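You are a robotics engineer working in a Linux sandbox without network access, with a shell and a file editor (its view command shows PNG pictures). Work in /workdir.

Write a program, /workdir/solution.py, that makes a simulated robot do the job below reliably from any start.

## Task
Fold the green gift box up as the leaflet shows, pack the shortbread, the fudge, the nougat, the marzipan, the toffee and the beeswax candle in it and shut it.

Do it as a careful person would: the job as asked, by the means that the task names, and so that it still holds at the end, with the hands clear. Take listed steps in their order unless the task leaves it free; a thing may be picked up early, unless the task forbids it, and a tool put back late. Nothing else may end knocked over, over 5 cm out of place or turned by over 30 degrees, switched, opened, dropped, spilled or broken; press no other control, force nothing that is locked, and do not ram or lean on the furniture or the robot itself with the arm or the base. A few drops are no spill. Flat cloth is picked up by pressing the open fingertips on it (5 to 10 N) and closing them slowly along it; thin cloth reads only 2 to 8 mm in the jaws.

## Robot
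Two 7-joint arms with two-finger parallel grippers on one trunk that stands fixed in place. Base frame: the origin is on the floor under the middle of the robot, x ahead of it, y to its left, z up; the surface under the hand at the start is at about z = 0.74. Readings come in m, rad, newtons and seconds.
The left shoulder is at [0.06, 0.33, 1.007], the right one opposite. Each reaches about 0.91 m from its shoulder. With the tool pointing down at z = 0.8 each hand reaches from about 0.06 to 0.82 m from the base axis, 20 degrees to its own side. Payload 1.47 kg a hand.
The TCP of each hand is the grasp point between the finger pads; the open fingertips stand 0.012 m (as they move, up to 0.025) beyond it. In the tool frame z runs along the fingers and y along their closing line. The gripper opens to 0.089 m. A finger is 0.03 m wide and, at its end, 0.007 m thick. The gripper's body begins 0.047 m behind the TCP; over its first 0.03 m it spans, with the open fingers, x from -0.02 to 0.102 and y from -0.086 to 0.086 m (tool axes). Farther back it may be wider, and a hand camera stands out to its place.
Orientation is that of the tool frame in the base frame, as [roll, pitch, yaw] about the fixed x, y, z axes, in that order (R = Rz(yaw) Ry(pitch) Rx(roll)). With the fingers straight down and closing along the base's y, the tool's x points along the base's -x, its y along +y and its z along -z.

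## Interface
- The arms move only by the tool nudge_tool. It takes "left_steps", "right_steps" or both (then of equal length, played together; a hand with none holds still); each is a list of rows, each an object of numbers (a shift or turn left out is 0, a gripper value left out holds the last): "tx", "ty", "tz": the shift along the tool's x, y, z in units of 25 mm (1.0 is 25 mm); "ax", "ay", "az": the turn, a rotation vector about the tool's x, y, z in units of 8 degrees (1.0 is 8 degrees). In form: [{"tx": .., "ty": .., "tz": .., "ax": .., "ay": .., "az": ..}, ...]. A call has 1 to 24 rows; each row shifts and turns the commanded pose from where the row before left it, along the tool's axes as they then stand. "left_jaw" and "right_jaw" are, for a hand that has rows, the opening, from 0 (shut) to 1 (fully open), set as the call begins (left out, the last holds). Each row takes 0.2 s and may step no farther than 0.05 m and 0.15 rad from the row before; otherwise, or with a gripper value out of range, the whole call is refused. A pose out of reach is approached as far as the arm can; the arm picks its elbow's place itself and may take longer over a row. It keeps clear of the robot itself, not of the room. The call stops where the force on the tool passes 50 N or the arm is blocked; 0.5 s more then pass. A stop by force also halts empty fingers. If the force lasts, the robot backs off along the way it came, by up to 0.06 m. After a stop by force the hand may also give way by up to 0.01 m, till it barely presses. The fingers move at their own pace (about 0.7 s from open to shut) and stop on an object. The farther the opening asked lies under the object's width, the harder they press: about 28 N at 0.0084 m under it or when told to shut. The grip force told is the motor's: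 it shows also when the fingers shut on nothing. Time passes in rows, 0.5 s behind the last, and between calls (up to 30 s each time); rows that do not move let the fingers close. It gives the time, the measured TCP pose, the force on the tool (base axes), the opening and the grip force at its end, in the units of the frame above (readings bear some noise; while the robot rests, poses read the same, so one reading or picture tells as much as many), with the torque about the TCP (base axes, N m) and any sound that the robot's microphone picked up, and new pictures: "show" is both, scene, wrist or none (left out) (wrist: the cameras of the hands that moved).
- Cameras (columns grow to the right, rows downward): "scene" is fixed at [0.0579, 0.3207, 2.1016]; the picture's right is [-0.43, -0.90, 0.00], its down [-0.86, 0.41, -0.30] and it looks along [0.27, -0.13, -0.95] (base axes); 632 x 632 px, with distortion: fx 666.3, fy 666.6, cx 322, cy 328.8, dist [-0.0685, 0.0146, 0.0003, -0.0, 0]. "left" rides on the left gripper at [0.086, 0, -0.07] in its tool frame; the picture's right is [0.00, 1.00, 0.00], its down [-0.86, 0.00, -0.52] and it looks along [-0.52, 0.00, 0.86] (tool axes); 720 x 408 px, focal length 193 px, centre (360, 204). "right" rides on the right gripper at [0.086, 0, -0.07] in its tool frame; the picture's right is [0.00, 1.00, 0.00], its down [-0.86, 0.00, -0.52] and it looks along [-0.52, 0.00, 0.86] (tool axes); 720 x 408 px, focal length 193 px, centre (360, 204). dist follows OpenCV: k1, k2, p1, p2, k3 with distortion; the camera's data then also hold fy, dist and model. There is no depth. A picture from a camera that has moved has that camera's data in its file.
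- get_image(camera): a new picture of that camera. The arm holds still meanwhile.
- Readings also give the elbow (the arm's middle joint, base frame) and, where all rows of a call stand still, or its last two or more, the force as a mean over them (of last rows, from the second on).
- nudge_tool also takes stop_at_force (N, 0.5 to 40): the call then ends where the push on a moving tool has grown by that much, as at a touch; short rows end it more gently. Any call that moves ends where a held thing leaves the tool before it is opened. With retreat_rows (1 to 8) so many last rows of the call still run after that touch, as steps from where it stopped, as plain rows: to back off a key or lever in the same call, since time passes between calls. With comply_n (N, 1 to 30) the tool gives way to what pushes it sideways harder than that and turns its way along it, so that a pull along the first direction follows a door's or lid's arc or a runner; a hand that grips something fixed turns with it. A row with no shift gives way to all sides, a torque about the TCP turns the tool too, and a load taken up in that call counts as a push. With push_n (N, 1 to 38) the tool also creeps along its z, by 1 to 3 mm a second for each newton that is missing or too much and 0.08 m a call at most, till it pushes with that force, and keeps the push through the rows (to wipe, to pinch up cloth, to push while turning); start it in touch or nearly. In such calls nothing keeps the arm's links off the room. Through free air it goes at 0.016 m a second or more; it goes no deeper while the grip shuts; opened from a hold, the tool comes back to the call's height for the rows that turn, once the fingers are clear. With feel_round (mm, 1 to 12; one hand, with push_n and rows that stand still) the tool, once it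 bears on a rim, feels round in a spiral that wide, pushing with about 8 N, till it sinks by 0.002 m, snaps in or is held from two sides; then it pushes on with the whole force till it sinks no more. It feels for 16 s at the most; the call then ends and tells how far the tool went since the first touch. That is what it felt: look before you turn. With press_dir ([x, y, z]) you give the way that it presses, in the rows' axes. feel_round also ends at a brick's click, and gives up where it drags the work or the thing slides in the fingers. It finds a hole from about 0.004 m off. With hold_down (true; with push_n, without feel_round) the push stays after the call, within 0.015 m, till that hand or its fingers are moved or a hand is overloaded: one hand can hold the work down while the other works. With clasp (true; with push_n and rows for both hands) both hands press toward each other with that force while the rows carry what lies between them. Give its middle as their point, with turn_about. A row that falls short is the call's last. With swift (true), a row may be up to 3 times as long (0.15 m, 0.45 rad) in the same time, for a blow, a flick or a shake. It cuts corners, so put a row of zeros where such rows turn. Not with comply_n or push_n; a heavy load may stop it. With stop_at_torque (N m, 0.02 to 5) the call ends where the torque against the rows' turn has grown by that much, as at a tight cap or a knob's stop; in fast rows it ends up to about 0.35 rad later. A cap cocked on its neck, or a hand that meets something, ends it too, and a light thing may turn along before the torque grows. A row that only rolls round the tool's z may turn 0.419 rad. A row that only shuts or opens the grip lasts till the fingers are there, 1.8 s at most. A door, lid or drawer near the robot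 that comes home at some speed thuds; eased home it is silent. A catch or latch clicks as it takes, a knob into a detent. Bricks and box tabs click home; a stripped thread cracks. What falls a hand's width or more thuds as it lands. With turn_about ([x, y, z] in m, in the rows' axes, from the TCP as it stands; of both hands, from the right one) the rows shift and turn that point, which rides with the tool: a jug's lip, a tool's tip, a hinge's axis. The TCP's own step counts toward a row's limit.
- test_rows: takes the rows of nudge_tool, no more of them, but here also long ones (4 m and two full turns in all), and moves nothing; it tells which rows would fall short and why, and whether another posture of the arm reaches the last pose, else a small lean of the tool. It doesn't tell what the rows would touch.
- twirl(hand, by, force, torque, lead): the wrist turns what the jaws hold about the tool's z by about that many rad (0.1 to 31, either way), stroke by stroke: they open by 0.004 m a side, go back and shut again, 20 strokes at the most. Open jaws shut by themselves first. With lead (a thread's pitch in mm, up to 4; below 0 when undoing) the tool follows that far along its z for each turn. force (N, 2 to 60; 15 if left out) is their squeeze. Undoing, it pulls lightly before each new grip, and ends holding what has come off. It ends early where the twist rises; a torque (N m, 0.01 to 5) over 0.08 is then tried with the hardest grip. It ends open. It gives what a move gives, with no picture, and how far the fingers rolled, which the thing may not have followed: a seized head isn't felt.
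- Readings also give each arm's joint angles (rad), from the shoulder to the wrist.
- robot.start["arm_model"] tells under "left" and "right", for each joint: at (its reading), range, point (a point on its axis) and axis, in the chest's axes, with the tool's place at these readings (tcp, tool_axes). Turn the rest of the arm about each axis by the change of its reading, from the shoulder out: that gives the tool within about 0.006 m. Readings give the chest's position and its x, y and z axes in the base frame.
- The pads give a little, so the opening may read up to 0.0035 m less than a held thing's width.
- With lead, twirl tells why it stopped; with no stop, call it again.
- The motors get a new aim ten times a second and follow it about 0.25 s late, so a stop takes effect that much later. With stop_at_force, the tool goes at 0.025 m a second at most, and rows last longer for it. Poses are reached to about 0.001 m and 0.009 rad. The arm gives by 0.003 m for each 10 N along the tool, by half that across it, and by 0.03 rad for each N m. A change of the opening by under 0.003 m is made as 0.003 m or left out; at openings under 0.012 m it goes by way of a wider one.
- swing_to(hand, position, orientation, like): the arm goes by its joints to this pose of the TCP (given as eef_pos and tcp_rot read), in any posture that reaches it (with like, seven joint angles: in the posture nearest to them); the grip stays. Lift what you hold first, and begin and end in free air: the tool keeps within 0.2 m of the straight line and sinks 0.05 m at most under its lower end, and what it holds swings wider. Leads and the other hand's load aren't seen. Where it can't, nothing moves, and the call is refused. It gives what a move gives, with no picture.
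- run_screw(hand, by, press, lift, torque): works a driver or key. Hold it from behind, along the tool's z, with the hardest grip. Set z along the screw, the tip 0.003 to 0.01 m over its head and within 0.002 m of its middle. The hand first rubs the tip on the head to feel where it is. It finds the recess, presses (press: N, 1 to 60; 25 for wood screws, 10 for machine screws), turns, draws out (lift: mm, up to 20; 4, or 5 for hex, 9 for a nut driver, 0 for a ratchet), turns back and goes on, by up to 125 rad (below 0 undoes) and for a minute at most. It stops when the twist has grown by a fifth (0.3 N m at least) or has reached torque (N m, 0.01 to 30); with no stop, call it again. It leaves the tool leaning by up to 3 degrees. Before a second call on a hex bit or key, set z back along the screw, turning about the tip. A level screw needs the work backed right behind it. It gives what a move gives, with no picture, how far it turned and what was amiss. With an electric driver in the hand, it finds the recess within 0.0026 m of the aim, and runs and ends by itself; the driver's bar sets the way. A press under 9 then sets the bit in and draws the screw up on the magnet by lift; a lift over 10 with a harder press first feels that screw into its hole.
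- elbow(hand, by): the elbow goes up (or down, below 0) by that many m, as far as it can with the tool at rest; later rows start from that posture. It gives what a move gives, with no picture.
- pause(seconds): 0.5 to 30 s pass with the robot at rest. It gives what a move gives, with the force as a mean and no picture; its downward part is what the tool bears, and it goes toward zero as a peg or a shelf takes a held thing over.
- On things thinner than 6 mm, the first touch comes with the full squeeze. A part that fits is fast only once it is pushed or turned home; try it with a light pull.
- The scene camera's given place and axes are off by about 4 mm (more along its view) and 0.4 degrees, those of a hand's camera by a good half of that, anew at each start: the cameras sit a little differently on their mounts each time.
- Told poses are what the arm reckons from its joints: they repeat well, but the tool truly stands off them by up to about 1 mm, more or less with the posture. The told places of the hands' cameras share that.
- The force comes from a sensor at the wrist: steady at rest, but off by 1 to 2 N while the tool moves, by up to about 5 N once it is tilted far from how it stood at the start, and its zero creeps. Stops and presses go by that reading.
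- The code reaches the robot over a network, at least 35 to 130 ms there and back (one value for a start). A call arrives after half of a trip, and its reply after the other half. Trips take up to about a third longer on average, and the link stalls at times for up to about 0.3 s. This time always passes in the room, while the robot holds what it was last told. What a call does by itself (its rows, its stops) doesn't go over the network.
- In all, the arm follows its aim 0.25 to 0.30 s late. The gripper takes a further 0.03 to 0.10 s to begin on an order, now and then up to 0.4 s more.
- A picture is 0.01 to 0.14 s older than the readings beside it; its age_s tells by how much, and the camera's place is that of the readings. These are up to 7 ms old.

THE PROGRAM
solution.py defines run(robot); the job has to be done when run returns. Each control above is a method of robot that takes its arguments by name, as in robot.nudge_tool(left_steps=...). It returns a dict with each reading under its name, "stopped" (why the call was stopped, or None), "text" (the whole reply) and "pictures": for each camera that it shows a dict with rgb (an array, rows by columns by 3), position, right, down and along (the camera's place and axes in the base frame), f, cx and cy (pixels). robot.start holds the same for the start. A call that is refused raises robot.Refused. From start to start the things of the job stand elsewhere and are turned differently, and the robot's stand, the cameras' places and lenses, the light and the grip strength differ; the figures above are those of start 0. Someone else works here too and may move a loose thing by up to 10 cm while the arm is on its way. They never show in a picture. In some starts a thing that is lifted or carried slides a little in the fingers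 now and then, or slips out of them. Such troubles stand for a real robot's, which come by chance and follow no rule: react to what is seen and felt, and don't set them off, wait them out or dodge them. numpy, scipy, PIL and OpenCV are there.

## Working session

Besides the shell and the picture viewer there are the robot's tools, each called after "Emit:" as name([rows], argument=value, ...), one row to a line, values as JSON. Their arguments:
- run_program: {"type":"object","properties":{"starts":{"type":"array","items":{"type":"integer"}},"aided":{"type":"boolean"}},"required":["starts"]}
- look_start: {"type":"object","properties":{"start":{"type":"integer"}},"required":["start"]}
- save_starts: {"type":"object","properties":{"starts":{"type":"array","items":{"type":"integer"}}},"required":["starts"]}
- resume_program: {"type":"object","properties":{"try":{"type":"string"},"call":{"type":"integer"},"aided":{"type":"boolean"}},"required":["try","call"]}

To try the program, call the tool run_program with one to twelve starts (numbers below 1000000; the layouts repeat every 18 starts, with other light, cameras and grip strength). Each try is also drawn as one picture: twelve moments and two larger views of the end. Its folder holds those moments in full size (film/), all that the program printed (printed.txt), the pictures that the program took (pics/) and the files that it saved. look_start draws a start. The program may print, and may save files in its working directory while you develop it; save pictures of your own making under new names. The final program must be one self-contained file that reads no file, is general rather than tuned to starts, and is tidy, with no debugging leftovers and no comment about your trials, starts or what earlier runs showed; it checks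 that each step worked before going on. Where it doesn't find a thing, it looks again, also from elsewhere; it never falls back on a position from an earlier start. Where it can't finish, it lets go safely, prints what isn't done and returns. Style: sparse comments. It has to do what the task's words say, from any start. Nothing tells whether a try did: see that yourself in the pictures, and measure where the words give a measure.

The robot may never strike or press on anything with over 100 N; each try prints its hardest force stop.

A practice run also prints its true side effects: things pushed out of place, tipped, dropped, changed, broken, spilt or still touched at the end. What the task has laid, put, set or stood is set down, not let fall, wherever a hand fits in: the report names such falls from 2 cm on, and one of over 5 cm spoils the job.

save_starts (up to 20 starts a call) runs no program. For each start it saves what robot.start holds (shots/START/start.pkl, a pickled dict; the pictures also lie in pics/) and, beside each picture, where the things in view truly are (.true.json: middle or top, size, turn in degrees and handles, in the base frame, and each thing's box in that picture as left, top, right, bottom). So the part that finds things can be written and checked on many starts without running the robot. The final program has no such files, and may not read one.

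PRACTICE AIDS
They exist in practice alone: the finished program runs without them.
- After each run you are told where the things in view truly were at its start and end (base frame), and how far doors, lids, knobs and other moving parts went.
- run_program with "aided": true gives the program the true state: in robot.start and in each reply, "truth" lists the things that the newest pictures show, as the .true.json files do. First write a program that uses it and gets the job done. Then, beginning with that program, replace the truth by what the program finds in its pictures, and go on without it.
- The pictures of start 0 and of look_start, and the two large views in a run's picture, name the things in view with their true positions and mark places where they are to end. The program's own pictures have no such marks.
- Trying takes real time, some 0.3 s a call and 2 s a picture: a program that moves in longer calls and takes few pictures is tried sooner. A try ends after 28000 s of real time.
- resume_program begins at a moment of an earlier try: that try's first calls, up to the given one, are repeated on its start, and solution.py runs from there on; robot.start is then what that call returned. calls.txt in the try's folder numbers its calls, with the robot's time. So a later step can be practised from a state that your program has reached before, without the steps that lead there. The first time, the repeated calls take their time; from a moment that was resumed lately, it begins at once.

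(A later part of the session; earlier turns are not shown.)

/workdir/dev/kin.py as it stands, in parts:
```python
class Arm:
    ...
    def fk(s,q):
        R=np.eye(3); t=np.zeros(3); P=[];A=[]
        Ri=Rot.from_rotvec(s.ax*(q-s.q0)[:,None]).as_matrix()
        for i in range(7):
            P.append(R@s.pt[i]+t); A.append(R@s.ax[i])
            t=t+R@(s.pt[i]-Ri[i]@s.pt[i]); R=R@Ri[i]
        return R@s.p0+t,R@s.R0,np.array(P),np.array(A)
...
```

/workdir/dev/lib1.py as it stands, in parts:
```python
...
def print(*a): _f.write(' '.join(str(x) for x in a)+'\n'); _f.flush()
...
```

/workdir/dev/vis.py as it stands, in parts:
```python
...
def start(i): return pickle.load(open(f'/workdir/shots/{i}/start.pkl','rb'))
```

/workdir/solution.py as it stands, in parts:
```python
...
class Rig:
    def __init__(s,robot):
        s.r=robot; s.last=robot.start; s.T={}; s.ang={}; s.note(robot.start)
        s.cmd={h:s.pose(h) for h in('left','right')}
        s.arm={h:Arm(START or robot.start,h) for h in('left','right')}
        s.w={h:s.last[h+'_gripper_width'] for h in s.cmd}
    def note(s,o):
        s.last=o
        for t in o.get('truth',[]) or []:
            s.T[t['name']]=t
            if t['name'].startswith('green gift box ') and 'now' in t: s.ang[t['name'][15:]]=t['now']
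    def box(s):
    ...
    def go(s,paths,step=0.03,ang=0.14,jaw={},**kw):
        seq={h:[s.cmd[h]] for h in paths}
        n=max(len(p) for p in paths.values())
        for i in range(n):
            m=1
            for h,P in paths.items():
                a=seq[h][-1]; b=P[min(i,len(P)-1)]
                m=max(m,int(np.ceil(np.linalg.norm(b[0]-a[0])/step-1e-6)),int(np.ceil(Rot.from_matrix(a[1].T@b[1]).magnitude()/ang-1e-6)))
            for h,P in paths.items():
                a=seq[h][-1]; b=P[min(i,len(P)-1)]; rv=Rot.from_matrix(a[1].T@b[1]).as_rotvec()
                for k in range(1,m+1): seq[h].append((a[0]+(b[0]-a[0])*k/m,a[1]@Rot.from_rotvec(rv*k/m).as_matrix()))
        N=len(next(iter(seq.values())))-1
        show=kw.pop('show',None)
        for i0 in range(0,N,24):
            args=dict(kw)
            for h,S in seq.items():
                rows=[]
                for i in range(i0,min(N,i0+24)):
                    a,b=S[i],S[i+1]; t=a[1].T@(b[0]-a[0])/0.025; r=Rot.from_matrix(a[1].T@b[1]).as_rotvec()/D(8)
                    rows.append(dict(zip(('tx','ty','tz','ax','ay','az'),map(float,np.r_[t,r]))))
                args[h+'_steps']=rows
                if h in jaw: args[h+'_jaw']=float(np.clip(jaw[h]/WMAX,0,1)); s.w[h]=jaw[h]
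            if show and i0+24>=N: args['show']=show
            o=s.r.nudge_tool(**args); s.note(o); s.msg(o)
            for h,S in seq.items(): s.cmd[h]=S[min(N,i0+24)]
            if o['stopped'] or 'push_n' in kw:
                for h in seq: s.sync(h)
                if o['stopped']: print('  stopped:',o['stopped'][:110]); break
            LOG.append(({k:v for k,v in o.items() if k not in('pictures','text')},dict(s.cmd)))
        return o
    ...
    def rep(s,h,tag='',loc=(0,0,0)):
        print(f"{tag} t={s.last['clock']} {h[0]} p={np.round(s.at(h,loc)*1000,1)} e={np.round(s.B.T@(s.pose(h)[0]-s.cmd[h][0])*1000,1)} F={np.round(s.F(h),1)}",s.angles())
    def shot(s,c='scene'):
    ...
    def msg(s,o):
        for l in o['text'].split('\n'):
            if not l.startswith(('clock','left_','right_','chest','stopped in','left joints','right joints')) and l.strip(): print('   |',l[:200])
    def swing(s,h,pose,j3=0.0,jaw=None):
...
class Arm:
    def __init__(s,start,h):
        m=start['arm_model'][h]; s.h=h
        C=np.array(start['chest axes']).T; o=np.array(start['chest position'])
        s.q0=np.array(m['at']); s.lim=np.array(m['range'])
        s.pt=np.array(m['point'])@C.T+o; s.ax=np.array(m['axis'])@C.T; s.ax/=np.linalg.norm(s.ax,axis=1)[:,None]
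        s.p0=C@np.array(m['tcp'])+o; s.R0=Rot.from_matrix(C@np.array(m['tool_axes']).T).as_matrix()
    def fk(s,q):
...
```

```bash
cd /workdir && python3 - <<'EOF'
import sys,pickle,glob,numpy as np
from scipy.spatial.transform import Rotation as Rot
from scipy.optimize import nnls
exec(open('dev/kin.py').read())
np.set_printoptions(precision=4,suppress=True,linewidth=200)
A=[];b=[];rec=[]
for f in sorted(glob.glob('runs/01[45]*/log.pkl')):
    k=int(f.split('start')[1].split('/')[0]); st=pickle.load(open(f'shots/{k}/start.pkl','rb'))
    for h in('left','right'):
        if h=='right' and ('015' in f or k==4): continue
        arm=Arm(st,h)
        for i,(o,cmd) in enumerate(pickle.load(open(f,'rb'))):
            F=np.array(o[h+'_ft_force']); T=np.array(o[h+'_torque'])
            if np.linalg.norm(F)<5: continue
            p,R,P,Ax=arm.fk(np.array(o[h+'_joint angles']))
            J=np.vstack([np.cross(Ax,p-P).T,Ax.T]); tau=J.T@np.r_[F,T]
            Rm=Rot.from_euler('xyz',o[h+'_tcp_rot']).as_matrix()
            e=np.r_[np.array(o[h+'_eef_pos'])-cmd[h][0],0.2*Rot.from_matrix(Rm@cmd[h][1].T).as_rotvec()]
            J[3:]*=0.2; z=R[:,2]
            X=np.c_[J*tau,np.r_[z*(z@F),0,0,0],np.r_[F-z*(z@F),0,0,0],np.r_[0,0,0,0.2*T]]
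            A.append(X); b.append(e); rec.append((k,h,i,F,T,tau))
A=np.array(A); b=np.array(b)
x,_=nnls(A.reshape(-1,10),b.ravel()); print(x*1000)
r=b-A@x; print('rms mm',1000*r.std(0),'signal',1000*b.std(0))
for (k,h,i,F,T,tau),e,rr in list(zip(rec,b,r))[:60:2]: print(k,h[0],i,F,T,np.round(e*1000,1),np.round(rr*1000,1))
EOF
```

```text
[ 0.6246  0.8423  1.2985  1.2509  0.      2.3356  0.7699  0.2809  0.1702 29.1744]
rms mm [0.3619 0.3281 0.5229 0.4636 0.4962 0.3809] signal [6.0745 0.6145 5.3692 0.4773 3.0062 0.8226]
10 l 1 [-2.7  0.  34.5] [0.06 0.14 0.06] [ 6.9 -0.4 15.7 -0.2 -3.7 -0.5] [-0.2  0.7 -0.5  0.7 -0.6 -0.6]
10 l 3 [-3.1  0.1 35. ] [0.09 0.12 0.01] [ 6.9 -0.4 15.7 -0.2 -3.7 -0.7] [-0.1  0.7 -0.6  0.5 -0.5 -0.4]
10 l 5 [-2.9  0.  34.8] [0.09 0.11 0.01] [ 6.9 -0.4 15.7 -0.2 -4.1 -0.5] [-0.1  0.7 -0.6  0.5 -0.7 -0.3]
10 l 7 [-2.6  0.  34.5] [0.08 0.11 0.01] [ 6.9 -0.4 15.7 -0.2 -4.1 -0.5] [-0.3  0.7 -0.5  0.5 -0.7 -0.3]
10 l 9 [-1.7 -0.1 33.8] [0.04 0.12 0.03] [ 7.3 -0.4 15.7 -0.3 -4.5 -0.3] [-0.3  0.7 -0.4  0.7 -1.  -0.3]
10 l 11 [-0.6  0.2 33.1] [0.07 0.05 0.05] [ 7.9 -0.6 15.7 -0.3 -4.8  0.3] [-0.4  0.2 -0.4  0.4 -0.8 -0. ]
10 l 13 [ 0.8  0.1 32.5] [ 0.09  0.07 -0.03] [ 8.4 -0.5 15.7 -0.3 -5.2  0. ] [-0.6  0.2 -0.5  0.3 -1.   0.1]
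10 l 15 [ 4.7  0.6 29.4] [ 0.07 -0.06 -0.07] [10.5 -0.  15.9 -0.2 -6.3  0.1] [-0.5  0.   0.1  0.3 -0.8  0. ]
10 l 17 [ 7.6  1.2 27.7] [ 0.12 -0.19 -0.08] [12.2  0.4 15.9  0.1 -7.4  0.6] [-0.5 -0.2  0.   0.1 -0.6  0.2]
10 l 19 [ 6.6  1.  28.3] [ 0.07 -0.17 -0.03] [12.2  0.4 15.9 -0.2 -6.6  0.7] [ 0.1 -0.   0.   0.1 -0.1  0.1]
10 l 21 [ 6.9  0.9 28.2] [ 0.06 -0.12 -0.02] [12.1  0.4 15.9 -0.2 -6.6  0.7] [-0.1 -0.   0.   0.2 -0.4  0. ]
10 l 23 [ 6.4  0.9 29. ] [ 0.1  -0.13 -0.04] [12.1  0.4 15.9 -0.2 -6.6  0.7] [-0.   0.  -0.2 -0.  -0.3  0.2]
10 l 25 [ 6.5  1.  28.7] [ 0.08 -0.12 -0.03] [12.   0.4 15.9 -0.2 -6.6  0.7] [-0.1 -0.  -0.1  0.1 -0.4  0.1]
10 r 7 [-9.7 -0.1  1.7] [ 0.06  0.23 -0.07] [-6.7  0.6 -0.5  0.2  2.5  1.3] [ 0.5 -0.5 -0.6  0.   0.4 -0. ]
10 r 9 [-11.5   0.4   0.3] [ 0.14  0.23 -0.06] [-8.6  0.7 -1.  -1.   3.   1.5] [ 0.2 -0.6 -0.1 -1.4  0.7 -0.3]
10 r 11 [-12.    0.7  -1.2] [ 0.02  0.17 -0.03] [-9.1  0.1 -2.7 -0.2  2.4  1.3] [ 0.2 -0.8 -0.7  0.4  0.3 -0.8]
10 r 13 [-15.2  -2.8   4.8] [-0.03  0.45  0.01] [-11.5   0.3  -0.2  -0.6   3.8   2.1] [-0.7 -0.5 -0.6  0.3 -0.1 -0.6]
10 r 15 [-19.5  -9.5  24.2] [-0.25  1.13  0.15] [-12.1   3.1  11.6  -0.1   7.4   3.1] [-0.6  0.4  0.4  0.3  0.1 -0.7]
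10 r 20 [-4.7 -1.3  2.3] [-0.01  0.12 -0.05] [-1.9  0.2  1.1  0.3  1.4 -0.1] [ 1.1 -0.2  0.5  0.5  0.4 -0.4]
17 l 1 [-3.9  1.  34.1] [ 0.07  0.2  -0.05] [ 6.8  0.2 15.8  0.6 -2.8 -0. ] [ 0.4 -0.1 -0.2  1.  -0.2  0.4]
17 l 3 [-3.9  1.  33.8] [ 0.06  0.17 -0.03] [ 6.8  0.2 15.8  0.6 -2.8 -0. ] [ 0.4 -0.1 -0.1  1.   0.   0.2]
17 l 5 [-3.6  1.2 33.9] [ 0.06  0.18 -0.04] [ 6.8  0.2 15.8  0.6 -3.2  0.1] [ 0.2 -0.3 -0.2  1.  -0.3  0.4]
17 l 7 [-2.8  1.  32.7] [ 0.06  0.15 -0.05] [ 6.9  0.2 15.9  0.6 -3.2  0.1] [ 0.1 -0.2  0.3  1.  -0.2  0.5]
17 l 9 [-2.7  1.  33. ] [ 0.06  0.13 -0.02] [ 7.1  0.2 15.9  0.4 -3.5  0.3] [ 0.1 -0.2  0.1  0.8 -0.3  0.4]
17 l 11 [ 0.5  0.1 30.8] [0.07 0.02 0.03] [ 8.3  0.2 16.   0.2 -4.5  0.3] [-0.2 -0.1  0.3  0.4 -0.1  0.1]
17 l 13 [ 1.8  0.3 30.2] [ 0.09  0.   -0.04] [ 8.8  0.3 16.   0.2 -4.8  0.1] [-0.4 -0.2  0.3  0.2 -0.1  0.2]
17 l 15 [ 5.4  1.7 27.3] [ 0.06 -0.15 -0.07] [10.6  1.2 16.   0.6 -5.9  0.4] [-0.4 -0.5  0.6  0.5  0.2  0.2]
17 l 17 [ 4.5  1.1 28.4] [ 0.05 -0.12 -0.02] [10.5  1.2 16.   0.6 -5.7  0.3] [-0.1 -0.1  0.3  0.7  0.1 -0. ]
17 l 19 [ 4.6  1.4 28.3] [ 0.01 -0.09 -0.04] [10.5  1.2 16.   0.4 -5.7  0.5] [-0.2 -0.3  0.4  0.7 -0.   0.2]
17 l 21 [ 4.5  1.2 28.6] [ 0.07 -0.09 -0.03] [10.5  1.2 16.   0.4 -5.7  0.5] [-0.2 -0.2  0.2  0.3 -0.   0.2]
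```

```bash
cd /workdir && cat > dev/lib2.py <<'EOF'
import numpy as np, cv2, time, pickle
from scipy.spatial.transform import Rotation as Rot
np.set_printoptions(precision=4,suppress=True,linewidth=200)
D=np.radians
_f=open('log.txt','w')
def print(*a): _f.write(' '.join(str(x) for x in a)+'\n'); _f.flush()
def V(*a): return np.array(a,float)
def rot(axis,a): return Rot.from_rotvec(np.asarray(axis,float)/np.linalg.norm(axis)*D(a)).as_matrix()
def rx(a): return rot((1,0,0),a)
def ry(a): return rot((0,1,0),a)
def rz(a): return rot((0,0,1),a)
def az(a): return V(np.cos(D(a)),np.sin(D(a)),0)
UP=V(0,0,1)
DOWN=np.diag([-1.,1,-1])
def ori(cam,lean=0,to=0):
    return rot(az(to+90),lean)@rz(cam-180)@DOWN
def tip_ext(w): return 0.0591+0.055*np.cos(np.arcsin((w/2-0.009)/0.055))+0.061-0.150
TIP=V(0,0,tip_ext(0))
WMAX=0.0888
GIVE=V(0.62,0.84,1.3,1.25,1.5,2.3,0.8)*1e-3
class Arm:
    def __init__(s,start,h):
        m=start['arm_model'][h]; s.h=h
        C=np.array(start['chest axes']).T; o=np.array(start['chest position'])
        s.q0=np.array(m['at']); s.lim=np.array(m['range'])
        s.pt=np.array(m['point'])@C.T+o; s.ax=np.array(m['axis'])@C.T; s.ax/=np.linalg.norm(s.ax,axis=1)[:,None]
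        s.p0=C@np.array(m['tcp'])+o; s.R0=Rot.from_matrix(C@np.array(m['tool_axes']).T).as_matrix()
    def fk(s,q):
        R=np.eye(3); t=np.zeros(3); P=[];A=[]
        Ri=Rot.from_rotvec(s.ax*(q-s.q0)[:,None]).as_matrix()
        for i in range(7):
            P.append(R@s.pt[i]+t); A.append(R@s.ax[i])
            t=t+R@(s.pt[i]-Ri[i]@s.pt[i]); R=R@Ri[i]
        return R@s.p0+t,R@s.R0,np.array(P),np.array(A)
    def ik(s,p,R,q,lock3=None,n=60):
        q=np.array(q,float)
        for _ in range(n):
            a,Ra,P,A=s.fk(q)
            e=np.r_[p-a,0.3*Rot.from_matrix(R@Ra.T).as_rotvec()]
            J=np.vstack([np.cross(A,a-P).T,0.3*A.T])
            if lock3 is not None: J=np.vstack([J,0.3*np.eye(7)[2]]); e=np.r_[e,0.3*(lock3-q[2])]
            if np.linalg.norm(e)<1e-5: break
            d=J.T@np.linalg.solve(J@J.T+1e-4*np.eye(len(e)),e); q+=d*min(1,0.4/np.abs(d).max())
        return q,np.linalg.norm(e)
    def give(s,q,F,T):
        p,R,P,A=s.fk(np.array(q)); J=np.vstack([np.cross(A,p-P).T,A.T]); z=R[:,2]
        d=J@(GIVE*(J.T@np.r_[F,T]))
        return d[:3]+0.00017*F+0.00011*z*(z@F),d[3:]+0.029*T
class Rig:
    def __init__(s,robot):
        s.r=robot; s.last=robot.start; s.T={}; s.note(robot.start)
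        s.cmd={h:s.pose(h) for h in('left','right')}
        s.arm={h:Arm(robot.start if 'arm_model' in robot.start else START,h) for h in s.cmd}
        s.w={h:s.last[h+'_gripper_width'] for h in s.cmd}
        s.zero={h:np.zeros(6) for h in s.cmd}
    def note(s,o):
        s.last=o
        for t in o.get('truth',[]) or []: s.T[t['name']]=t
    def box(s):
        b=s.T['green gift box']; s.c=V(*b['centre'][:2],0.74); s.B=rz(b['yaw']); return b['centre'],b['yaw'],b['tilt']
    def pose(s,h): return np.array(s.last[h+'_eef_pos']),Rot.from_euler('xyz',s.last[h+'_tcp_rot']).as_matrix()
    def wrench(s,h): return np.r_[s.last[h+'_ft_force'],s.last[h+'_torque']]-s.zero[h]
    def tare(s,h): s.zero[h]=s.zero[h]+s.wrench(h)
    def F(s,h): return s.B.T@s.wrench(h)[:3]
    def angles(s):
        return ' '.join(f"{''.join(w[0] for w in t['name'][15:].split())}={t['now']:.0f}" for t in s.last.get('truth',[]) if t['name'].startswith('green gift box ') and 'now' in t and abs(t['now'])>0.5)
    def P(s,p,R,loc=TIP):
        R=s.B@R; return s.c+s.B@np.asarray(p,float)-R@np.asarray(loc,float),R
    def loaded(s,h,pose,F,loc=TIP):
        p,R=pose; F=s.B@F; q,_=s.arm[h].ik(p,R,s.last[h+'_joint angles'])
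        d,r=s.arm[h].give(q,F,np.cross(R@loc,F)); return p-d,Rot.from_rotvec(-r).as_matrix()@R
    def at(s,h,loc=TIP):
        p,R=s.pose(h); return s.B.T@(p+R@np.asarray(loc,float)-s.c)
    def go(s,paths,step=0.04,ang=0.14,jaw={},**kw):
        seq={h:[s.cmd[h]] for h in paths}
        n=max(len(p) for p in paths.values())
        for i in range(n):
            m=1
            for h,P in paths.items():
                a=seq[h][-1]; b=P[min(i,len(P)-1)]
                m=max(m,int(np.ceil(np.linalg.norm(b[0]-a[0])/step-1e-6)),int(np.ceil(Rot.from_matrix(a[1].T@b[1]).magnitude()/ang-1e-6)))
            for h,P in paths.items():
                a=seq[h][-1]; b=P[min(i,len(P)-1)]; rv=Rot.from_matrix(a[1].T@b[1]).as_rotvec()
                for k in range(1,m+1): seq[h].append((a[0]+(b[0]-a[0])*k/m,a[1]@Rot.from_rotvec(rv*k/m).as_matrix()))
        N=len(next(iter(seq.values())))-1
        show=kw.pop('show',None)
        for i0 in range(0,N,24):
            args=dict(kw)
            for h,S in seq.items():
                rows=[]
                for i in range(i0,min(N,i0+24)):
                    a,b=S[i],S[i+1]; t=a[1].T@(b[0]-a[0])/0.025; r=Rot.from_matrix(a[1].T@b[1]).as_rotvec()/D(8)
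                    rows.append(dict(zip(('tx','ty','tz','ax','ay','az'),map(float,np.r_[t,r]))))
                args[h+'_steps']=rows
                if h in jaw: args[h+'_jaw']=float(np.clip(jaw[h]/WMAX,0,1)); s.w[h]=jaw[h]
            if show and i0+24>=N: args['show']=show
            o=s.r.nudge_tool(**args); s.note(o); s.msg(o)
            for h,S in seq.items(): s.cmd[h]=S[min(N,i0+24)]
            if o['stopped'] or 'push_n' in kw:
                for h in seq: s.sync(h)
                if o['stopped']: print('  stopped:',o['stopped'][:110]); break
        return o
    def sync(s,h):
        p,R=s.pose(h); w=s.wrench(h); d,r=s.arm[h].give(s.last[h+'_joint angles'],w[:3],w[3:])
        s.cmd[h]=(p-d,Rot.from_rotvec(-r).as_matrix()@R)
    def rep(s,h,tag='',loc=TIP):
        print(f"{tag} t={s.last['clock']} {h[0]} p={np.round(s.at(h,loc)*1000,1)} e={np.round(s.B.T@(s.pose(h)[0]-s.cmd[h][0])*1000,1)} F={np.round(s.F(h),1)}",s.angles())
    def shot(s,c='scene'):
        o=s.r.get_image(camera=c); s.note(dict(s.last,truth=o.get('truth',[]),pictures=o['pictures'])); return o['pictures'][c]
    def wait(s,t): o=s.r.pause(seconds=t); s.note(o); s.msg(o)
    def msg(s,o):
        for l in o['text'].split('\n'):
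            if not l.startswith(('clock','left_','right_','chest','stopped in','left joints','right joints')) and l.strip(): print('   |',l[:200])
    def swing(s,h,pose,j3=0.0,jaw=None):
        p,R=pose; A=s.arm[h]
        for j7 in (-2.5,-1,0.5,2):
            q,e=A.ik(p,R,[0.3,0.5,j3,1.5,0,1,j7],j3)
            q[[0,2,4,6]]=(q[[0,2,4,6]]+np.pi)%(2*np.pi)-np.pi
            if e<1e-3 and np.all(q>A.lim[:,0]) and np.all(q<A.lim[:,1]): break
        else: print('no ik',h,q,e)
        o=s.r.swing_to(hand=h,position=[float(x) for x in p],orientation=[float(x) for x in Rot.from_matrix(R).as_euler('xyz')],like=[float(x) for x in q]); s.note(o); s.msg(o); s.cmd[h]=(p,R)
    def shift(s,h,d): return (s.cmd[h][0]+s.B@np.asarray(d,float),s.cmd[h][1])
START=None
def hold(g,h,p,R,N=28):
    g.go({h:[g.P(p+V(0,0,0.006),R)]},jaw={h:0}); g.tare(h)
    g.go({h:[g.P(p,R),g.loaded(h,g.P(p,R),V(0,0,N))]},step=0.005); g.rep(h,'hold')
def unhold(g,h):
    p,R=g.pose(h); return [(p,R),(p+V(0,0,0.07),R)]
def edge(g,h,hinge,out,L,cam,stops,N=12,w=0.055,tilt=5):
    o=az(out); R=ori(cam,tilt,out); loc=V(0,np.sign(R[:,1]@o)*w/2,tip_ext(w))
    p=hinge+o*(L+0.004)
    g.go({h:[g.P(p+V(0,0,0.06),R,loc),g.P(p+V(0,0,0.005),R,loc)]},jaw={h:w}); g.tare(h)
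    p[2]=-0.0004
    g.go({h:[g.P(p,R,loc),g.P(p-0.006*o,R,loc)]},step=0.003); g.rep(h,'in',loc)
    rad=lambda a:o*np.cos(D(a))+UP*np.sin(D(a))
    dirn=lambda a:[float(x) for x in R.T@-rad(a)]
    g.go({h:[g.shift(h,(0,0,0.0004*k)) for k in range(1,6)]},push_n=N+1,press_dir=dirn(0)); g.rep(h,'in',loc)
    hinge=g.at(h,loc)-o*L
    for a1 in stops:
        q=g.at(h,loc)-hinge; a0=np.degrees(np.arctan2(q[2],o@q))
        pts=[g.loaded(h,g.P(hinge+L*rad(a),R,loc),N*rad(a),loc)[0] for a in np.linspace(a0,a1,6)]
        g.go({h:[(g.cmd[h][0]+x-pts[0],g.cmd[h][1]) for x in pts[1:]]},push_n=N,press_dir=dirn((a0+a1)/2),show='wrist' if a1==stops[-1] or L>0.05 else None); g.rep(h,f'a{a1}',loc)
    p=g.at(h,loc)
    g.go({h:[g.P(p,R,loc),g.P(p+V(0,0,0.012)+0.01*o,R,loc)]},step=0.006,show='wrist'); g.rep(h,'up',loc)
def over(g,h,hinge,out,cam,amax,wait,a0=40,L=0.049,r=0.03):
    o=az(out); rad=lambda a:o*np.cos(D(a))+UP*np.sin(D(a))
    def pose(a):
        R=ori(cam,np.interp(a,(a0,120),(3,25)),out); loc=V(0,-np.sign(R[:,1]@o)*0.007,TIP[2])
        return g.P(hinge+V(0,0,0.0015)+r*rad(a)+0.0015*rad(a-90),R,loc)
    R=ori(cam,3,out); p=hinge+o*(L+0.012)
    g.go({h:[g.P(p+V(0,0,0.06),R),g.P(p+V(0,0,0.018),R)]},jaw={h:0},step=0.02); g.tare(h)
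    A=[a for a in (60,80,100,120,132) if a<amax]+[amax]
    g.go({h:[pose(a) for a in A]},step=0.008,show='wrist'); g.rep(h,'over')
    for k in range(wait//4): g.wait(4); g.rep(h,' held')
    g.go({h:[pose(a) for a in (120,100,80,62)]},step=0.01,show='wrist'); g.rep(h,'rel')
def ear(g,h,su,sv,R,amax=145):
    hinge=V(su*0.0965,sv*0.0733,0.02); e0=V(0,sv,0); n0=V(-su,0,0)
    def pose(a,r=0.037):
        e=e0*np.cos(D(a))+n0*np.sin(D(a)); n=n0*np.cos(D(a))-e0*np.sin(D(a))
        off=0.0015+0.015*abs(R[:,0]@n)+0.007*abs(R[:,1]@n)
        return g.P(hinge+r*e-off*n,R)
    s=pose(-25)
    g.go({h:[(g.cmd[h][0]*V(1,1,0)+V(0,0,s[0][2]+0.055),g.cmd[h][1]),(s[0]+V(0,0,0.055),s[1]),s]},jaw={h:0}); g.tare(h)
    g.go({h:[pose(a) for a in np.linspace(0,amax,8)]},step=0.012,show='wrist'); g.rep(h,'ear')
    g.go({h:[pose(a) for a in (120,95,70)]+[(pose(65)[0]+V(0,0,0.055),s[1])]},step=0.02,show='wrist'); g.rep(h,'rel')
EOF
cat > dev/e11.py <<'EOF'
H=0.0965
def run(robot):
    g=Rig(robot); c=g.box()[0]; L,R='left','right'
    amax,wait={0.421:(140,16),0.426:(150,4),0.4:(145,8)}[round(c[0],3)]
    Hl=ori(90,25,80); Hr=ori(270,25,260)
    g.swing(L,g.P(V(0.045,0.01,0.09),Hl))
    g.swing(R,g.P(V(-0.125,-0.005,0.07),ori(270)))
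    hold(g,L,V(0.045,0.01,0.003),Hl)
    edge(g,R,V(-H,-0.005,0),180,0.049,270,(22,48,75))
    over(g,R,V(-H,-0.005,0),180,270,amax,wait)
    g.go({L:unhold(g,L)+[g.P(V(0.12,0.01,0.07),ori(90))],R:[g.shift(R,(0,0,0.03)),g.shift(R,(0,0,0.06)),g.P(V(-0.035,-0.01,0.075),Hr)]},show='wrist'); print(g.box())
    hold(g,R,V(-0.035,-0.01,0.003),Hr)
    edge(g,L,V(H,0.005,0),0,0.049,90,(22,48,75))
    over(g,L,V(H,0.005,0),0,90,amax,wait); print(g.box())
    ear(g,L,1,1,ori(90,10,0)); ear(g,L,1,-1,ori(90,10,0))
    Hl=ori(90,28,80)
    g.go({R:unhold(g,R)+[g.P(V(-0.12,-0.05,0.075),ori(270))],L:[g.cmd[L],g.cmd[L],g.P(V(0.02,0.025,0.075),Hl)]},show='wrist'); print(g.box())
    hold(g,L,V(0.02,0.025,0.003),Hl)
    ear(g,R,-1,1,ori(270,10,180)); ear(g,R,-1,-1,ori(270,10,180)); print(g.box())
    g.go({R:[g.P(V(-0.03,-0.15,0.08),ori(360,5,270))]})
    edge(g,R,V(0,-0.0768,0),270,0.101,0,(12,30,55,80),N=8); print(g.box())
    w=0.035; Rv=ori(0); loc=V(0,np.sign(Rv[1,1])*(w/2+0.007),tip_ext(w))
    P=lambda v,z:g.P(V(0,v,z),Rv,loc)
    g.go({R:[P(-0.18,0.11),P(-0.18,0.045)]},jaw={R:w},show='wrist'); g.rep(R,'behind',loc)
    g.go({R:[P(-0.0783-0.085*np.cos(D(a)),0.085*np.sin(D(a))) for a in (40,55,70,90)]},step=0.012,show='wrist'); g.rep(R,'90',loc)
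    for a in (20,45,70,90):
        g.go({R:[P(-0.0768+0.0365*np.sin(D(a))-0.0015*np.cos(D(a)),0.0495+0.0365*np.cos(D(a))+0.0015*np.sin(D(a)))]},step=0.006,show='wrist'); g.rep(R,f'roll {a}',loc)
    for z in (0.044,0.036,0.026,0.014):
        g.go({R:[P(-0.0403,z)]},step=0.004,show='wrist'); g.rep(R,f'down',loc)
    for w in (0.024,0.015,0.011,0.008):
        g.go({R:[g.P(V(0,-0.080+max(w,0.012)/2,0.012),Rv,V(0,0,tip_ext(w)))]*3},jaw={R:w},show='wrist'); g.rep(R,f"w {w} {g.last['right_gripper_width']} {g.last['right_finger_force']}")
    g.go({R:[g.cmd[R]]*3},jaw={R:0.04},show='wrist'); g.rep(R,'open')
    g.go({R:[g.shift(R,(0,0,0.08))]},show='both'); g.rep(R,'up'); print(g.box())
EOF
cat dev/lib2.py dev/e11.py > solution.py; python3 -c "import ast;ast.parse(open('solution.py').read())"
```

```text
(no output)
```

Emit:
run_program(starts=[3,8,17], aided=true)

```text
start 3: the program ran to its end; ended at 162 s after 75 calls; force stops 0; side effects: gift box is still touched; picture: runs/016_start3/film.png
truly, at the start (base frame, m): green gift box middle [0.421, 0.12, 0.741], turned 6.0 degrees; shortbread middle [0.309, -0.157, 0.75], turned 174.0 degrees; green gift box inside top [0.421, 0.122, 0.743], turned 6.0 degrees; fudge middle [0.313, -0.075, 0.75], turned -84.0 degrees; nougat middle [0.259, -0.07, 0.75], turned -96.0 degrees; marzipan middle [0.376, -0.163, 0.749], turned 100.0 degrees; toffee middle [0.414, -0.238, 0.749], turned -97.0 degrees; beeswax candle middle [0.287, -0.229, 0.75], turned 101.0 degrees; orange flat plug middle [0.403, -0.343, 0.745], turned -95.0 degrees; brushroll leaflet middle [0.652, -0.2, 0.873], turned 85.0 degrees; orange round plug middle [0.4, -0.389, 0.746], turned -95.0 degrees; orange charging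 lead middle [0.303, -0.358, 0.742]; green gift box left side middle [0.301, 0.108, 0.741], turned to -0.0 degrees (shut 90.0, open 0.0); green gift box front wall middle [0.431, 0.02, 0.741], turned to -0.0 degrees (shut 90.0, open 0.0); green gift box left front ear middle [0.311, 0.006, 0.741], turned to -0.0 degrees (shut 90.0, open 0.0); green gift box inner wall middle [0.437, -0.034, 0.741], turned to -0.0 degrees (shut 90.0, open 0.0)
truly, at the end (base frame, m): green gift box middle [0.394, 0.142, 0.741], turned -6.0 degrees; shortbread middle [0.309, -0.157, 0.75], turned 174.0 degrees; green gift box inside top [0.394, 0.144, 0.743], turned -6.0 degrees; fudge middle [0.306, -0.076, 0.75], turned -71.0 degrees; nougat middle [0.259, -0.07, 0.75], turned -96.0 degrees; marzipan middle [0.376, -0.163, 0.749], turned 100.0 degrees; toffee middle [0.414, -0.238, 0.749], turned -97.0 degrees; beeswax candle middle [0.287, -0.229, 0.75], turned 101.0 degrees; green gift box right back ear middle [0.481, 0.215, 0.772], turned to 71.2 degrees (shut 90.0, open 0.0); green gift box back wall middle [0.405, 0.242, 0.742], turned to 0.1 degrees (shut 90.0, open 0.0); green gift box right side middle [0.497, 0.131, 0.765], turned to 72.7 degrees (shut 90.0, open 0.0); green gift box front wall middle [0.383, 0.042, 0.742], turned to 1.0 degrees (shut 90.0, open 0.0); green gift box wall top middle [0.38, 0.015, 0.742], turned to 0.3 degrees (shut 90.0, open 0.0); green gift box left side middle [0.292, 0.153, 0.765], turned to 77.0 degrees (shut 90.0, open 0.0); green gift box left back ear middle [0.303, 0.253, 0.765], turned to 0.0 degrees (shut 90.0, open 0.0); green gift box inner wall middle [0.377, -0.012, 0.743], turned to 0.5 degrees (shut 90.0, open 0.0)
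truly, parts that move: green gift box left side turns from 90 (shut) to 0 (open) degrees: -0 at the start, -0 to 130.2 on the way, 77 at the end; green gift box front wall turns from 90 (shut) to 0 (open) degrees: -0 at the start, -0 to 1 on the way, 1 at the end; green gift box left front ear turns from 90 (shut) to 0 (open) degrees: -0 at the start, -0 to -0 on the way, 0 at the end; green gift box inner wall turns from 90 (shut) to 0 (open) degrees: -0 at the start, -0 to 0.5 on the way, 0.5 at the end; green gift box right side turns from 90 (shut) to 0 (open) degrees: 0 at the start, 0 to 130.5 on the way, 72.7 at the end; green gift box back wall turns from 90 (shut) to 0 (open) degrees: -0 at the start, -0 to 0.1 on the way, 0.1 at the end; green gift box right back ear turns from 90 (shut) to 0 (open) degrees: 0 at the start, 0 to 142.2 on the way, 71.2 at the end; green gift box right front ear turns from 90 (shut) to 0 (open) degrees: -0 at the start, -0 to 2.2 on the way, 1.3 at the end

start 8: the program ran to its end; ended at 135 s after 69 calls; force stops 2, the hardest at 72 N; side effects: gift box is still touched; picture: runs/016_start8/film.png
truly, at the start (base frame, m): green gift box middle [0.426, 0.052, 0.741], turned 3.0 degrees; shortbread middle [0.489, -0.342, 0.75], turned 96.0 degrees; green gift box inside top [0.426, 0.054, 0.743], turned 3.0 degrees; fudge middle [0.3, -0.162, 0.75], turned -94.0 degrees; nougat middle [0.543, -0.184, 0.75], turned 91.0 degrees; marzipan middle [0.46, -0.255, 0.749], turned -175.0 degrees; toffee middle [0.328, -0.364, 0.749], turned 43.0 degrees; beeswax candle middle [0.39, -0.208, 0.75], turned 15.0 degrees; orange flat plug middle [0.465, -0.444, 0.745], turned -94.0 degrees; orange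 charging lead middle [0.365, -0.46, 0.742]; orange round plug middle [0.462, -0.49, 0.746], turned -94.0 degrees; green gift box right side middle [0.547, 0.059, 0.741], turned to 0.0 degrees (shut 90.0, open 0.0); green gift box right front ear middle [0.552, -0.044, 0.741], turned to -0.0 degrees (shut 90.0, open 0.0); green gift box front wall middle [0.432, -0.049, 0.741], turned to -0.0 degrees (shut 90.0, open 0.0); green gift box wall top middle [0.433, -0.076, 0.741], turned to -0.0 degrees (shut 90.0, open 0.0); red flat plug middle [0.458, -0.544, 0.745], turned -94.0 degrees
truly, at the end (base frame, m): green gift box middle [0.446, 0.06, 0.741], turned 20.0 degrees; shortbread middle [0.489, -0.342, 0.75], turned 96.0 degrees; green gift box inside top [0.446, 0.062, 0.743], turned 20.0 degrees; fudge middle [0.3, -0.162, 0.75], turned -94.0 degrees; nougat middle [0.543, -0.184, 0.75], turned 91.0 degrees; marzipan middle [0.46, -0.255, 0.749], turned -175.0 degrees; toffee middle [0.328, -0.364, 0.749], turned 43.0 degrees; beeswax candle middle [0.39, -0.208, 0.75], turned 15.0 degrees; green gift box back wall middle [0.411, 0.155, 0.741], turned to 0.0 degrees (shut 90.0, open 0.0); green gift box right back ear middle [0.491, 0.172, 0.77], turned to 55.1 degrees (shut 90.0, open 0.0); green gift box right side middle [0.542, 0.096, 0.765], turned to 75.6 degrees (shut 90.0, open 0.0); green gift box left side middle [0.352, 0.026, 0.765], turned to 80.0 degrees (shut 90.0, open 0.0); green gift box right front ear middle [0.546, 0.009, 0.772], turned to 70.8 degrees (shut 90.0, open 0.0); green gift box front wall middle [0.481, -0.034, 0.742], turned to 0.6 degrees (shut 90.0, open 0.0); green gift box wall top middle [0.491, -0.06, 0.742], turned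 to -0.0 degrees (shut 90.0, open 0.0); green gift box left back ear middle [0.317, 0.12, 0.765], turned to 0.1 degrees (shut 90.0, open 0.0)
truly, parts that move: green gift box right side turns from 90 (shut) to 0 (open) degrees: 0 at the start, 0 to 136.5 on the way, 75.6 at the end; green gift box right front ear turns from 90 (shut) to 0 (open) degrees: -0 at the start, -4.1 to 141.7 on the way, 70.8 at the end; green gift box front wall turns from 90 (shut) to 0 (open) degrees: -0 at the start, -0 to 0.6 on the way, 0.6 at the end; green gift box wall top turns from 90 (shut) to 0 (open) degrees: -0 at the start, -0 to 0.1 on the way, -0 at the end; green gift box back wall turns from 90 (shut) to 0 (open) degrees: -0 at the start, -0 to -0 on the way, 0 at the end; green gift box right back ear turns from 90 (shut) to 0 (open) degrees: 0 at the start, -4.1 to 55.4 on the way, 55.1 at the end; green gift box left side turns from 90 (shut) to 0 (open) degrees: -0 at the start, -0 to 139.3 on the way, 80 at the end; green gift box inner wall turns from 90 (shut) to 0 (open) degrees: 0 at the start, 0 to 0.2 on the way, 0.2 at the end

start 17: the program ran to its end; ended at 146 s after 71 calls; force stops 1, the hardest at 58 N; side effects: gift box is still touched; picture: runs/016_start17/film.png
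truly, at the start (base frame, m): green gift box middle [0.4, 0.229, 0.741], turned 2.0 degrees; shortbread middle [0.398, -0.234, 0.75], turned 108.0 degrees; green gift box inside top [0.4, 0.23, 0.743], turned 2.0 degrees; fudge middle [0.319, -0.107, 0.75], turned -61.0 degrees; nougat middle [0.514, -0.124, 0.75], turned 62.0 degrees; marzipan middle [0.348, -0.012, 0.749], turned 172.0 degrees; toffee middle [0.322, -0.212, 0.749], turned 161.0 degrees; beeswax candle middle [0.395, -0.095, 0.75], turned 140.0 degrees; green gift box front wall middle [0.404, 0.128, 0.741], turned to -0.0 degrees (shut 90.0, open 0.0); green gift box wall top middle [0.405, 0.101, 0.741], turned to -0.0 degrees (shut 90.0, open 0.0); green gift box inner wall middle [0.406, 0.074, 0.741], turned to -0.0 degrees (shut 90.0, open 0.0); green gift box right front ear middle [0.525, 0.131, 0.741], turned to -0.0 degrees (shut 90.0, open 0.0); green gift box right side middle [0.521, 0.233, 0.741], turned to 0.0 degrees (shut 90.0, open 0.0); green gift box left front ear middle [0.284, 0.122, 0.741], turned to -0.0 degrees (shut 90.0, open 0.0); orange flat plug middle [0.433, -0.292, 0.745], turned -89.0 degrees; green gift box left side middle [0.28, 0.224, 0.741], turned to -0.0 degrees (shut 90.0, open 0.0)
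truly, at the end (base frame, m): green gift box middle [0.344, 0.206, 0.741], turned 1.0 degrees; shortbread middle [0.398, -0.234, 0.75], turned 108.0 degrees; green gift box inside top [0.344, 0.207, 0.743], turned 1.0 degrees; fudge middle [0.319, -0.107, 0.75], turned -61.0 degrees; nougat middle [0.514, -0.124, 0.75], turned 62.0 degrees; marzipan middle [0.348, -0.012, 0.749], turned 172.0 degrees; toffee middle [0.322, -0.212, 0.749], turned 161.0 degrees; beeswax candle middle [0.395, -0.095, 0.75], turned 140.0 degrees; green gift box back wall middle [0.341, 0.306, 0.741], turned to 0.0 degrees (shut 90.0, open 0.0); green gift box right side middle [0.444, 0.208, 0.765], turned to 79.7 degrees (shut 90.0, open 0.0); green gift box right back ear middle [0.438, 0.308, 0.766], turned to 8.7 degrees (shut 90.0, open 0.0); green gift box front wall middle [0.346, 0.105, 0.742], turned to 0.0 degrees (shut 90.0, open 0.0); green gift box left side middle [0.243, 0.203, 0.765], turned to 79.4 degrees (shut 90.0, open 0.0); green gift box wall top middle [0.347, 0.078, 0.742], turned to 0.3 degrees (shut 90.0, open 0.0); green gift box left back ear middle [0.24, 0.303, 0.765], turned to -1.3 degrees (shut 90.0, open 0.0); green gift box left front ear middle [0.244, 0.101, 0.765], turned to -1.3 degrees (shut 90.0, open 0.0)
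truly, parts that move: green gift box front wall turns from 90 (shut) to 0 (open) degrees: -0 at the start, -0 to 0.9 on the way, 0 at the end; green gift box wall top turns from 90 (shut) to 0 (open) degrees: -0 at the start, -0 to 0.3 on the way, 0.3 at the end; green gift box inner wall turns from 90 (shut) to 0 (open) degrees: -0 at the start, -0 to -0 on the way, -0 at the end; green gift box right front ear turns from 90 (shut) to 0 (open) degrees: -0 at the start, -1.4 to -0 on the way, -0.5 at the end; green gift box right side turns from 90 (shut) to 0 (open) degrees: 0 at the start, 0 to 135 on the way, 79.7 at the end; green gift box left front ear turns from 90 (shut) to 0 (open) degrees: -0 at the start, -1.6 to -0 on the way, -1.3 at the end; green gift box left side turns from 90 (shut) to 0 (open) degrees: -0 at the start, -0 to 135.1 on the way, 79.4 at the end; green gift box back wall turns from 90 (shut) to 0 (open) degrees: -0 at the start, -1.2 to -0 on the way, 0 at the end
```

```bash
cd /workdir; cat runs/016_start3/log.txt | cut -c1-170
```

```text
hold t=14.5 l p=[45.2 10.5  8.2] e=[ 7.6 -2.4 20.7] F=[-4.5  2.6 40.8] 
in t=17.1 r p=[-144.1   -4.7    0.3] e=[-0.6  0.3  0.7] F=[-1.2  0.5  1.2] 
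in t=18.8 r p=[-142.6   -5.1   -0.1] e=[-7.9  0.  -2. ] F=[-11.8  -1.1   0.9] 
a22 t=20.4 r p=[-139.5   -6.1   13.7] e=[-7.9  1.1 -2.6] F=[-11.2   1.4  -1.2] ls=17
a48 t=22.0 r p=[-125.8   -6.3   35.1] e=[-6.5  2.2  1.2] F=[-10.8   0.2   5. ] ls=47
a75 t=23.6 r p=[-105.8   -6.2   46.9] e=[-2.9  2.6  4.5] F=[-6.7 -0.3  8.8] ls=76
up t=25.3 r p=[-115.2   -6.3   58.5] e=[ 0.7 -0.  -0.4] F=[-0.3 -0.2 -0.4] ls=36
over t=30.5 r p=[-83.2  -3.6  19.6] e=[-2.4  1.3  0.6] F=[-4.9 -1.2  2.3] ls=130
 held t=35.1 r p=[-83.   -3.6  19.5] e=[-2.2  1.2  0.5] F=[-4.5 -0.7  2. ] ls=130
 held t=39.7 r p=[-83.   -3.6  19.5] e=[-2.1  1.2  0.5] F=[-4.3 -0.8  2. ] ls=130
 held t=44.3 r p=[-82.8  -3.5  19.5] e=[-2.   1.3  0.5] F=[-4.4 -0.6  1.9] ls=130
 held t=48.9 r p=[-82.7  -3.5  19.5] e=[-1.9  1.3  0.5] F=[-4.2 -0.7  1.8] ls=130
rel t=50.5 r p=[-117.9   -4.8   26.9] e=[0.9 0.  0.7] F=[-0.3 -0.1 -0.1] ls=77
([0.422, 0.12, 0.742], 6.0, 0)
hold t=55.8 r p=[-33.1  -9.2   8.3] e=[ 9.   6.2 24.5] F=[-2.4 -1.3 37.3] ls=77
in t=59.3 l p=[144.2   4.4   0.4] e=[ 0.6 -0.7  0.7] F=[2.4 0.3 0.7] ls=77
in t=60.9 l p=[142.9   4.6   4.6] e=[8.5 0.3 3.7] F=[12.6 -0.6 -0.6] rs=6 ls=77
a22 t=62.5 l p=[137.9   4.5  20.9] e=[ 7.5 -1.5  4.2] F=[11.1 -2.7  0.6] rs=26 ls=77
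a48 t=64.1 l p=[122.8   4.5  39.1] e=[ 7.3 -1.8  6.2] F=[ 8.7 -1.9  5. ] rs=54 ls=77
a75 t=65.8 l p=[103.6   4.9  46.2] e=[ 5.7 -1.6  6.9] F=[ 5.  -0.6  8.4] rs=82 ls=77
up t=67.4 l p=[115.2   5.4  58.9] e=[1.5 0.5 0.7] F=[ 0.2  0.2 -0.1] ls=77 rs=40
over t=72.6 l p=[83.9  5.3 22.2] e=[3.1 0.4 3.2] F=[2.5 1.4 4.7] rs=128 ls=77
 held t=77.2 l p=[83.4  5.3 21.8] e=[2.5 0.3 2.8] F=[2.3 1.3 4. ] rs=130 ls=77
 held t=81.8 l p=[83.3  5.1 21.6] e=[2.4 0.1 2.6] F=[2.  1.1 3.8] rs=130 ls=77
 held t=86.4 l p=[83.2  5.1 21.6] e=[2.3 0.2 2.6] F=[2.1 1.1 3.6] rs=130 ls=77
 held t=91.0 l p=[83.2  5.1 21.6] e=[2.3 0.2 2.6] F=[2.1 1.3 3.7] rs=130 ls=77
rel t=92.6 l p=[120.1   5.4  27.4] e=[1.3 0.5 1.3] F=[ 0.4  0.2 -0.5] rs=78 ls=77
([0.423, 0.121, 0.741], 6.0, 0)
ear t=98.1 l p=[64.2 52.6 21. ] e=[1.8 0.5 1. ] F=[-0.5  0.8  0. ] rbe=142 rs=75 ls=77
rel t=99.9 l p=[ 72.2 105.8  75.5] e=[1.6 0.5 0.5] F=[-0.3  0.2 -0.3] ls=77 rbe=72 rs=75
   | the left wrist leant on something, up to 120 N
   | stops so far: 1
  stopped: stopped in row 9 (left hand): the arm was blocked; the commanded pose is now the measured one
   | stops so far: 1
ear t=106.3 l p=[ 68.2 -64.5  37.6] e=[  5.4 -11.9  17.6] F=[  1.5 -11.   23.6] rfe=2 fw=1 rs=89 ls=77 rbe=71
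   | stops so far: 1
rel t=108.1 l p=[  71.  -103.8   74.5] e=[ 0.4  1.4 -0.5] F=[-0.  -0.1  0.1] fw=1 rfe=1 rs=73 ls=77 rbe=71
   | stops so far: 1
([0.392, 0.142, 0.742], -6.0, 0)
   | stops so far: 1
   | stops so far: 1
hold t=113.0 l p=[20.  25.7  9. ] e=[ 6.9  0.  19.4] F=[-6.  -1.2 43.5] rbe=71 rs=73 ls=77 fw=1
   | right hand out of reach, approached as far as the arm can: row 6 (row 6: the arm would meet the other arm; short by 0.011 m and 0.017 rad)
   | stops so far: 1
   | right hand out of reach, approached as far as the arm can: row 1 (row 1: the arm would meet the other arm; short by 0.011 m and 0.0 rad)
   | stops so far: 1
ear t=115.7 r p=[-107.6   63.8  100.3] e=[-44.8  10.9  80.4] F=[-0.2 -0.1 -0.4] rbe=71 rs=73 ls=77 fw=1 rfe=1
   | right hand out of reach, approached as far as the arm can: row 1 (row 1: the arm would meet the other arm; short by 0.02 m and 0.0 rad)
   | stops so far: 1
rel t=116.5 r p=[-107.6   64.3  100.6] e=[-36.5 -41.8  25.7] F=[-0.2 -0.2 -0.4] rbe=71 rs=73 ls=77 fw=1 rfe=1
   | stops so far: 1
   | stops so far: 1
ear t=122.7 r p=[-92.3 -91.9  42.1] e=[-29.5 -40.8  22.1] F=[ 0.  -0.3 -0.1] rbe=71 rs=73 ls=77 fw=1
   | stops so far: 1
rel t=125.3 r p=[ -97.3 -147.    95.7] e=[-26.3 -42.7  20.7] F=[-0.1 -0.1  0.1] rbe=71 rs=73 ls=77 fw=1
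([0.393, 0.142, 0.741], -6.0, 0)
   | stops so far: 1
   | stops so far: 1
   | stops so far: 1
in t=131.0 r p=[ -24.9 -211.4   16.8] e=[-25.6 -36.4  18. ] F=[-0.1  0.2  0.2] rbe=71 rs=73 fw=1 ls=77
   | stops so far: 1
in t=132.6 r p=[ -25.5 -192.3   19. ] e=[0.1 0.2 0.1] F=[0.1 0.3 0.2] rbe=71 fw=1 rs=73 ls=77
   | stops so far: 1
a12 t=134.2 r p=[ -26.4 -174.2   37.9] e=[-0.1  0.1  0.1] F=[-0.2  0.2  0.2] rbe=71 fw=1 rs=73 ls=77
   | stops so far: 1
a30 t=135.9 r p=[ -27.2 -149.7   59.4] e=[-0.1 -0.  -0. ] F=[-0.2 -0.1  0. ] rbe=71 rs=73 fw=1 ls=77
   | stops so far: 1
a55 t=137.5 r p=[ -28.4 -116.4   74.6] e=[0.1 0.  0.1] F=[0.1 0.  0.1] rbe=71 rs=73 fw=1 ls=77
   | stops so far: 1
a80 t=139.2 r p=[-29.1 -88.2  65.9] e=[-0.   0.1  0. ] F=[-0.   0.2  0. ] rbe=71 rs=73 fw=1 ls=77
   | stops so far: 1
up t=140.6 r p=[-29.2 -98.5  76.9] e=[-0.2 -0.3 -0.9] F=[-0.1  0.1  0. ] rbe=71 rs=73 fw=1 ls=77
([0.393, 0.142, 0.741], -6.0, 0)
   | stops so far: 1
behind t=142.4 r p=[   0.3 -180.7   45. ] e=[ 0.3 -0.7 -0. ] F=[-0.2  0.2  0.7] rbe=71 rs=73 fw=1 ls=77
   | stops so far: 1
90 t=145.2 r p=[  0.4 -78.7  84.4] e=[ 0.4 -0.4 -0.6] F=[-0.6 -0.2  0.1] rbe=71 rs=73 fw=1 ls=77
   | stops so far: 1
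roll 20 t=146.5 r p=[  0.6 -66.2  83.6] e=[ 0.5 -0.5 -0.8] F=[-0.1 -0.1  0.4] rbe=71 rs=73 fw=1 ls=77
   | stops so far: 1
roll 45 t=147.7 r p=[  0.6 -51.9  76. ] e=[ 0.5  0.1 -0.4] F=[-0.1  0.1  0.1] rbe=71 rs=73 fw=1 ls=77
   | stops so far: 1
roll 70 t=148.9 r p=[ -0.  -42.9  63.1] e=[-0.1  0.1 -0.3] F=[-0.   0.1  0.4] rbe=71 rs=73 fw=1 rfe=1
   | stops so far: 1
roll 90 t=150.2 r p=[  0.6 -41.   51.1] e=[ 0.5 -0.7  0.1] F=[-0.2 -0.2  0.3] rbe=71 fw=1 rs=73 rfe=1
   | stops so far: 1
down t=151.2 r p=[  0.1 -40.8  44.1] e=[ 0.  -0.6  0.1] F=[-0.1 -0.   0.5] rbe=71 fw=1 rs=73 rfe=1
   | stops so far: 1
down t=152.2 r p=[  0.5 -40.8  35.6] e=[ 0.4 -0.5 -0.4] F=[ 0.  -0.1  0.2] fw=1 rbe=71 rs=73 rfe=1
   | stops so far: 1
down t=153.5 r p=[  0.6 -40.   26. ] e=[ 0.5  0.3 -0. ] F=[-0.1 -0.1  0.6] fw=1 rbe=71 rs=73 rfe=1
   | stops so far: 1
down t=154.7 r p=[  0.7 -39.9  14.2] e=[0.6 0.3 0.2] F=[-0.1 -0.1  0.1] fw=1 rbe=71 rs=73 rfe=1
   | stops so far: 1
w 0.024 0.024 0.1 t=155.9 r p=[  1.  -68.1  12.6] e=[ 0.9 -0.2 -0. ] F=[0.  0.  0.2] fw=1 rbe=71 rs=73 rfe=1
   | stops so far: 1
w 0.015 0.0147 0.0 t=157.2 r p=[  0.2 -72.6  12.9] e=[ 0.2 -0.2  0.2] F=[-0.3 -0.2  0.3] fw=1 rbe=71 rs=73 rfe=1
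   | stops so far: 1
w 0.011 0.0109 0.1 t=158.4 r p=[  0.2 -73.8  12.4] e=[ 0.1  0.1 -0.2] F=[-0.3  0.2  0.1] fw=1 rbe=71 rs=73 rfe=1
   | stops so far: 1
w 0.008 0.008 0.1 t=159.6 r p=[  0.8 -74.1  12.9] e=[ 0.7 -0.1  0.4] F=[-0.2  0.1  0.2] fw=1 rbe=71 rs=73 rfe=1
   | stops so far: 1
open t=161.2 r p=[  0.4 -74.2  13.1] e=[ 0.3 -0.3  0.6] F=[-0.3  0.1  0.3] fw=1 rbe=71 rs=73 rfe=1
   | stops so far: 1
up t=162.3 r p=[ -0.4 -74.2  92.3] e=[-0.5 -0.3 -0.2] F=[-0.5  0.1  0.3] rbe=71 rs=73 fw=1 ls=77
([0.394, 0.142, 0.741], -6.0, 0)
```

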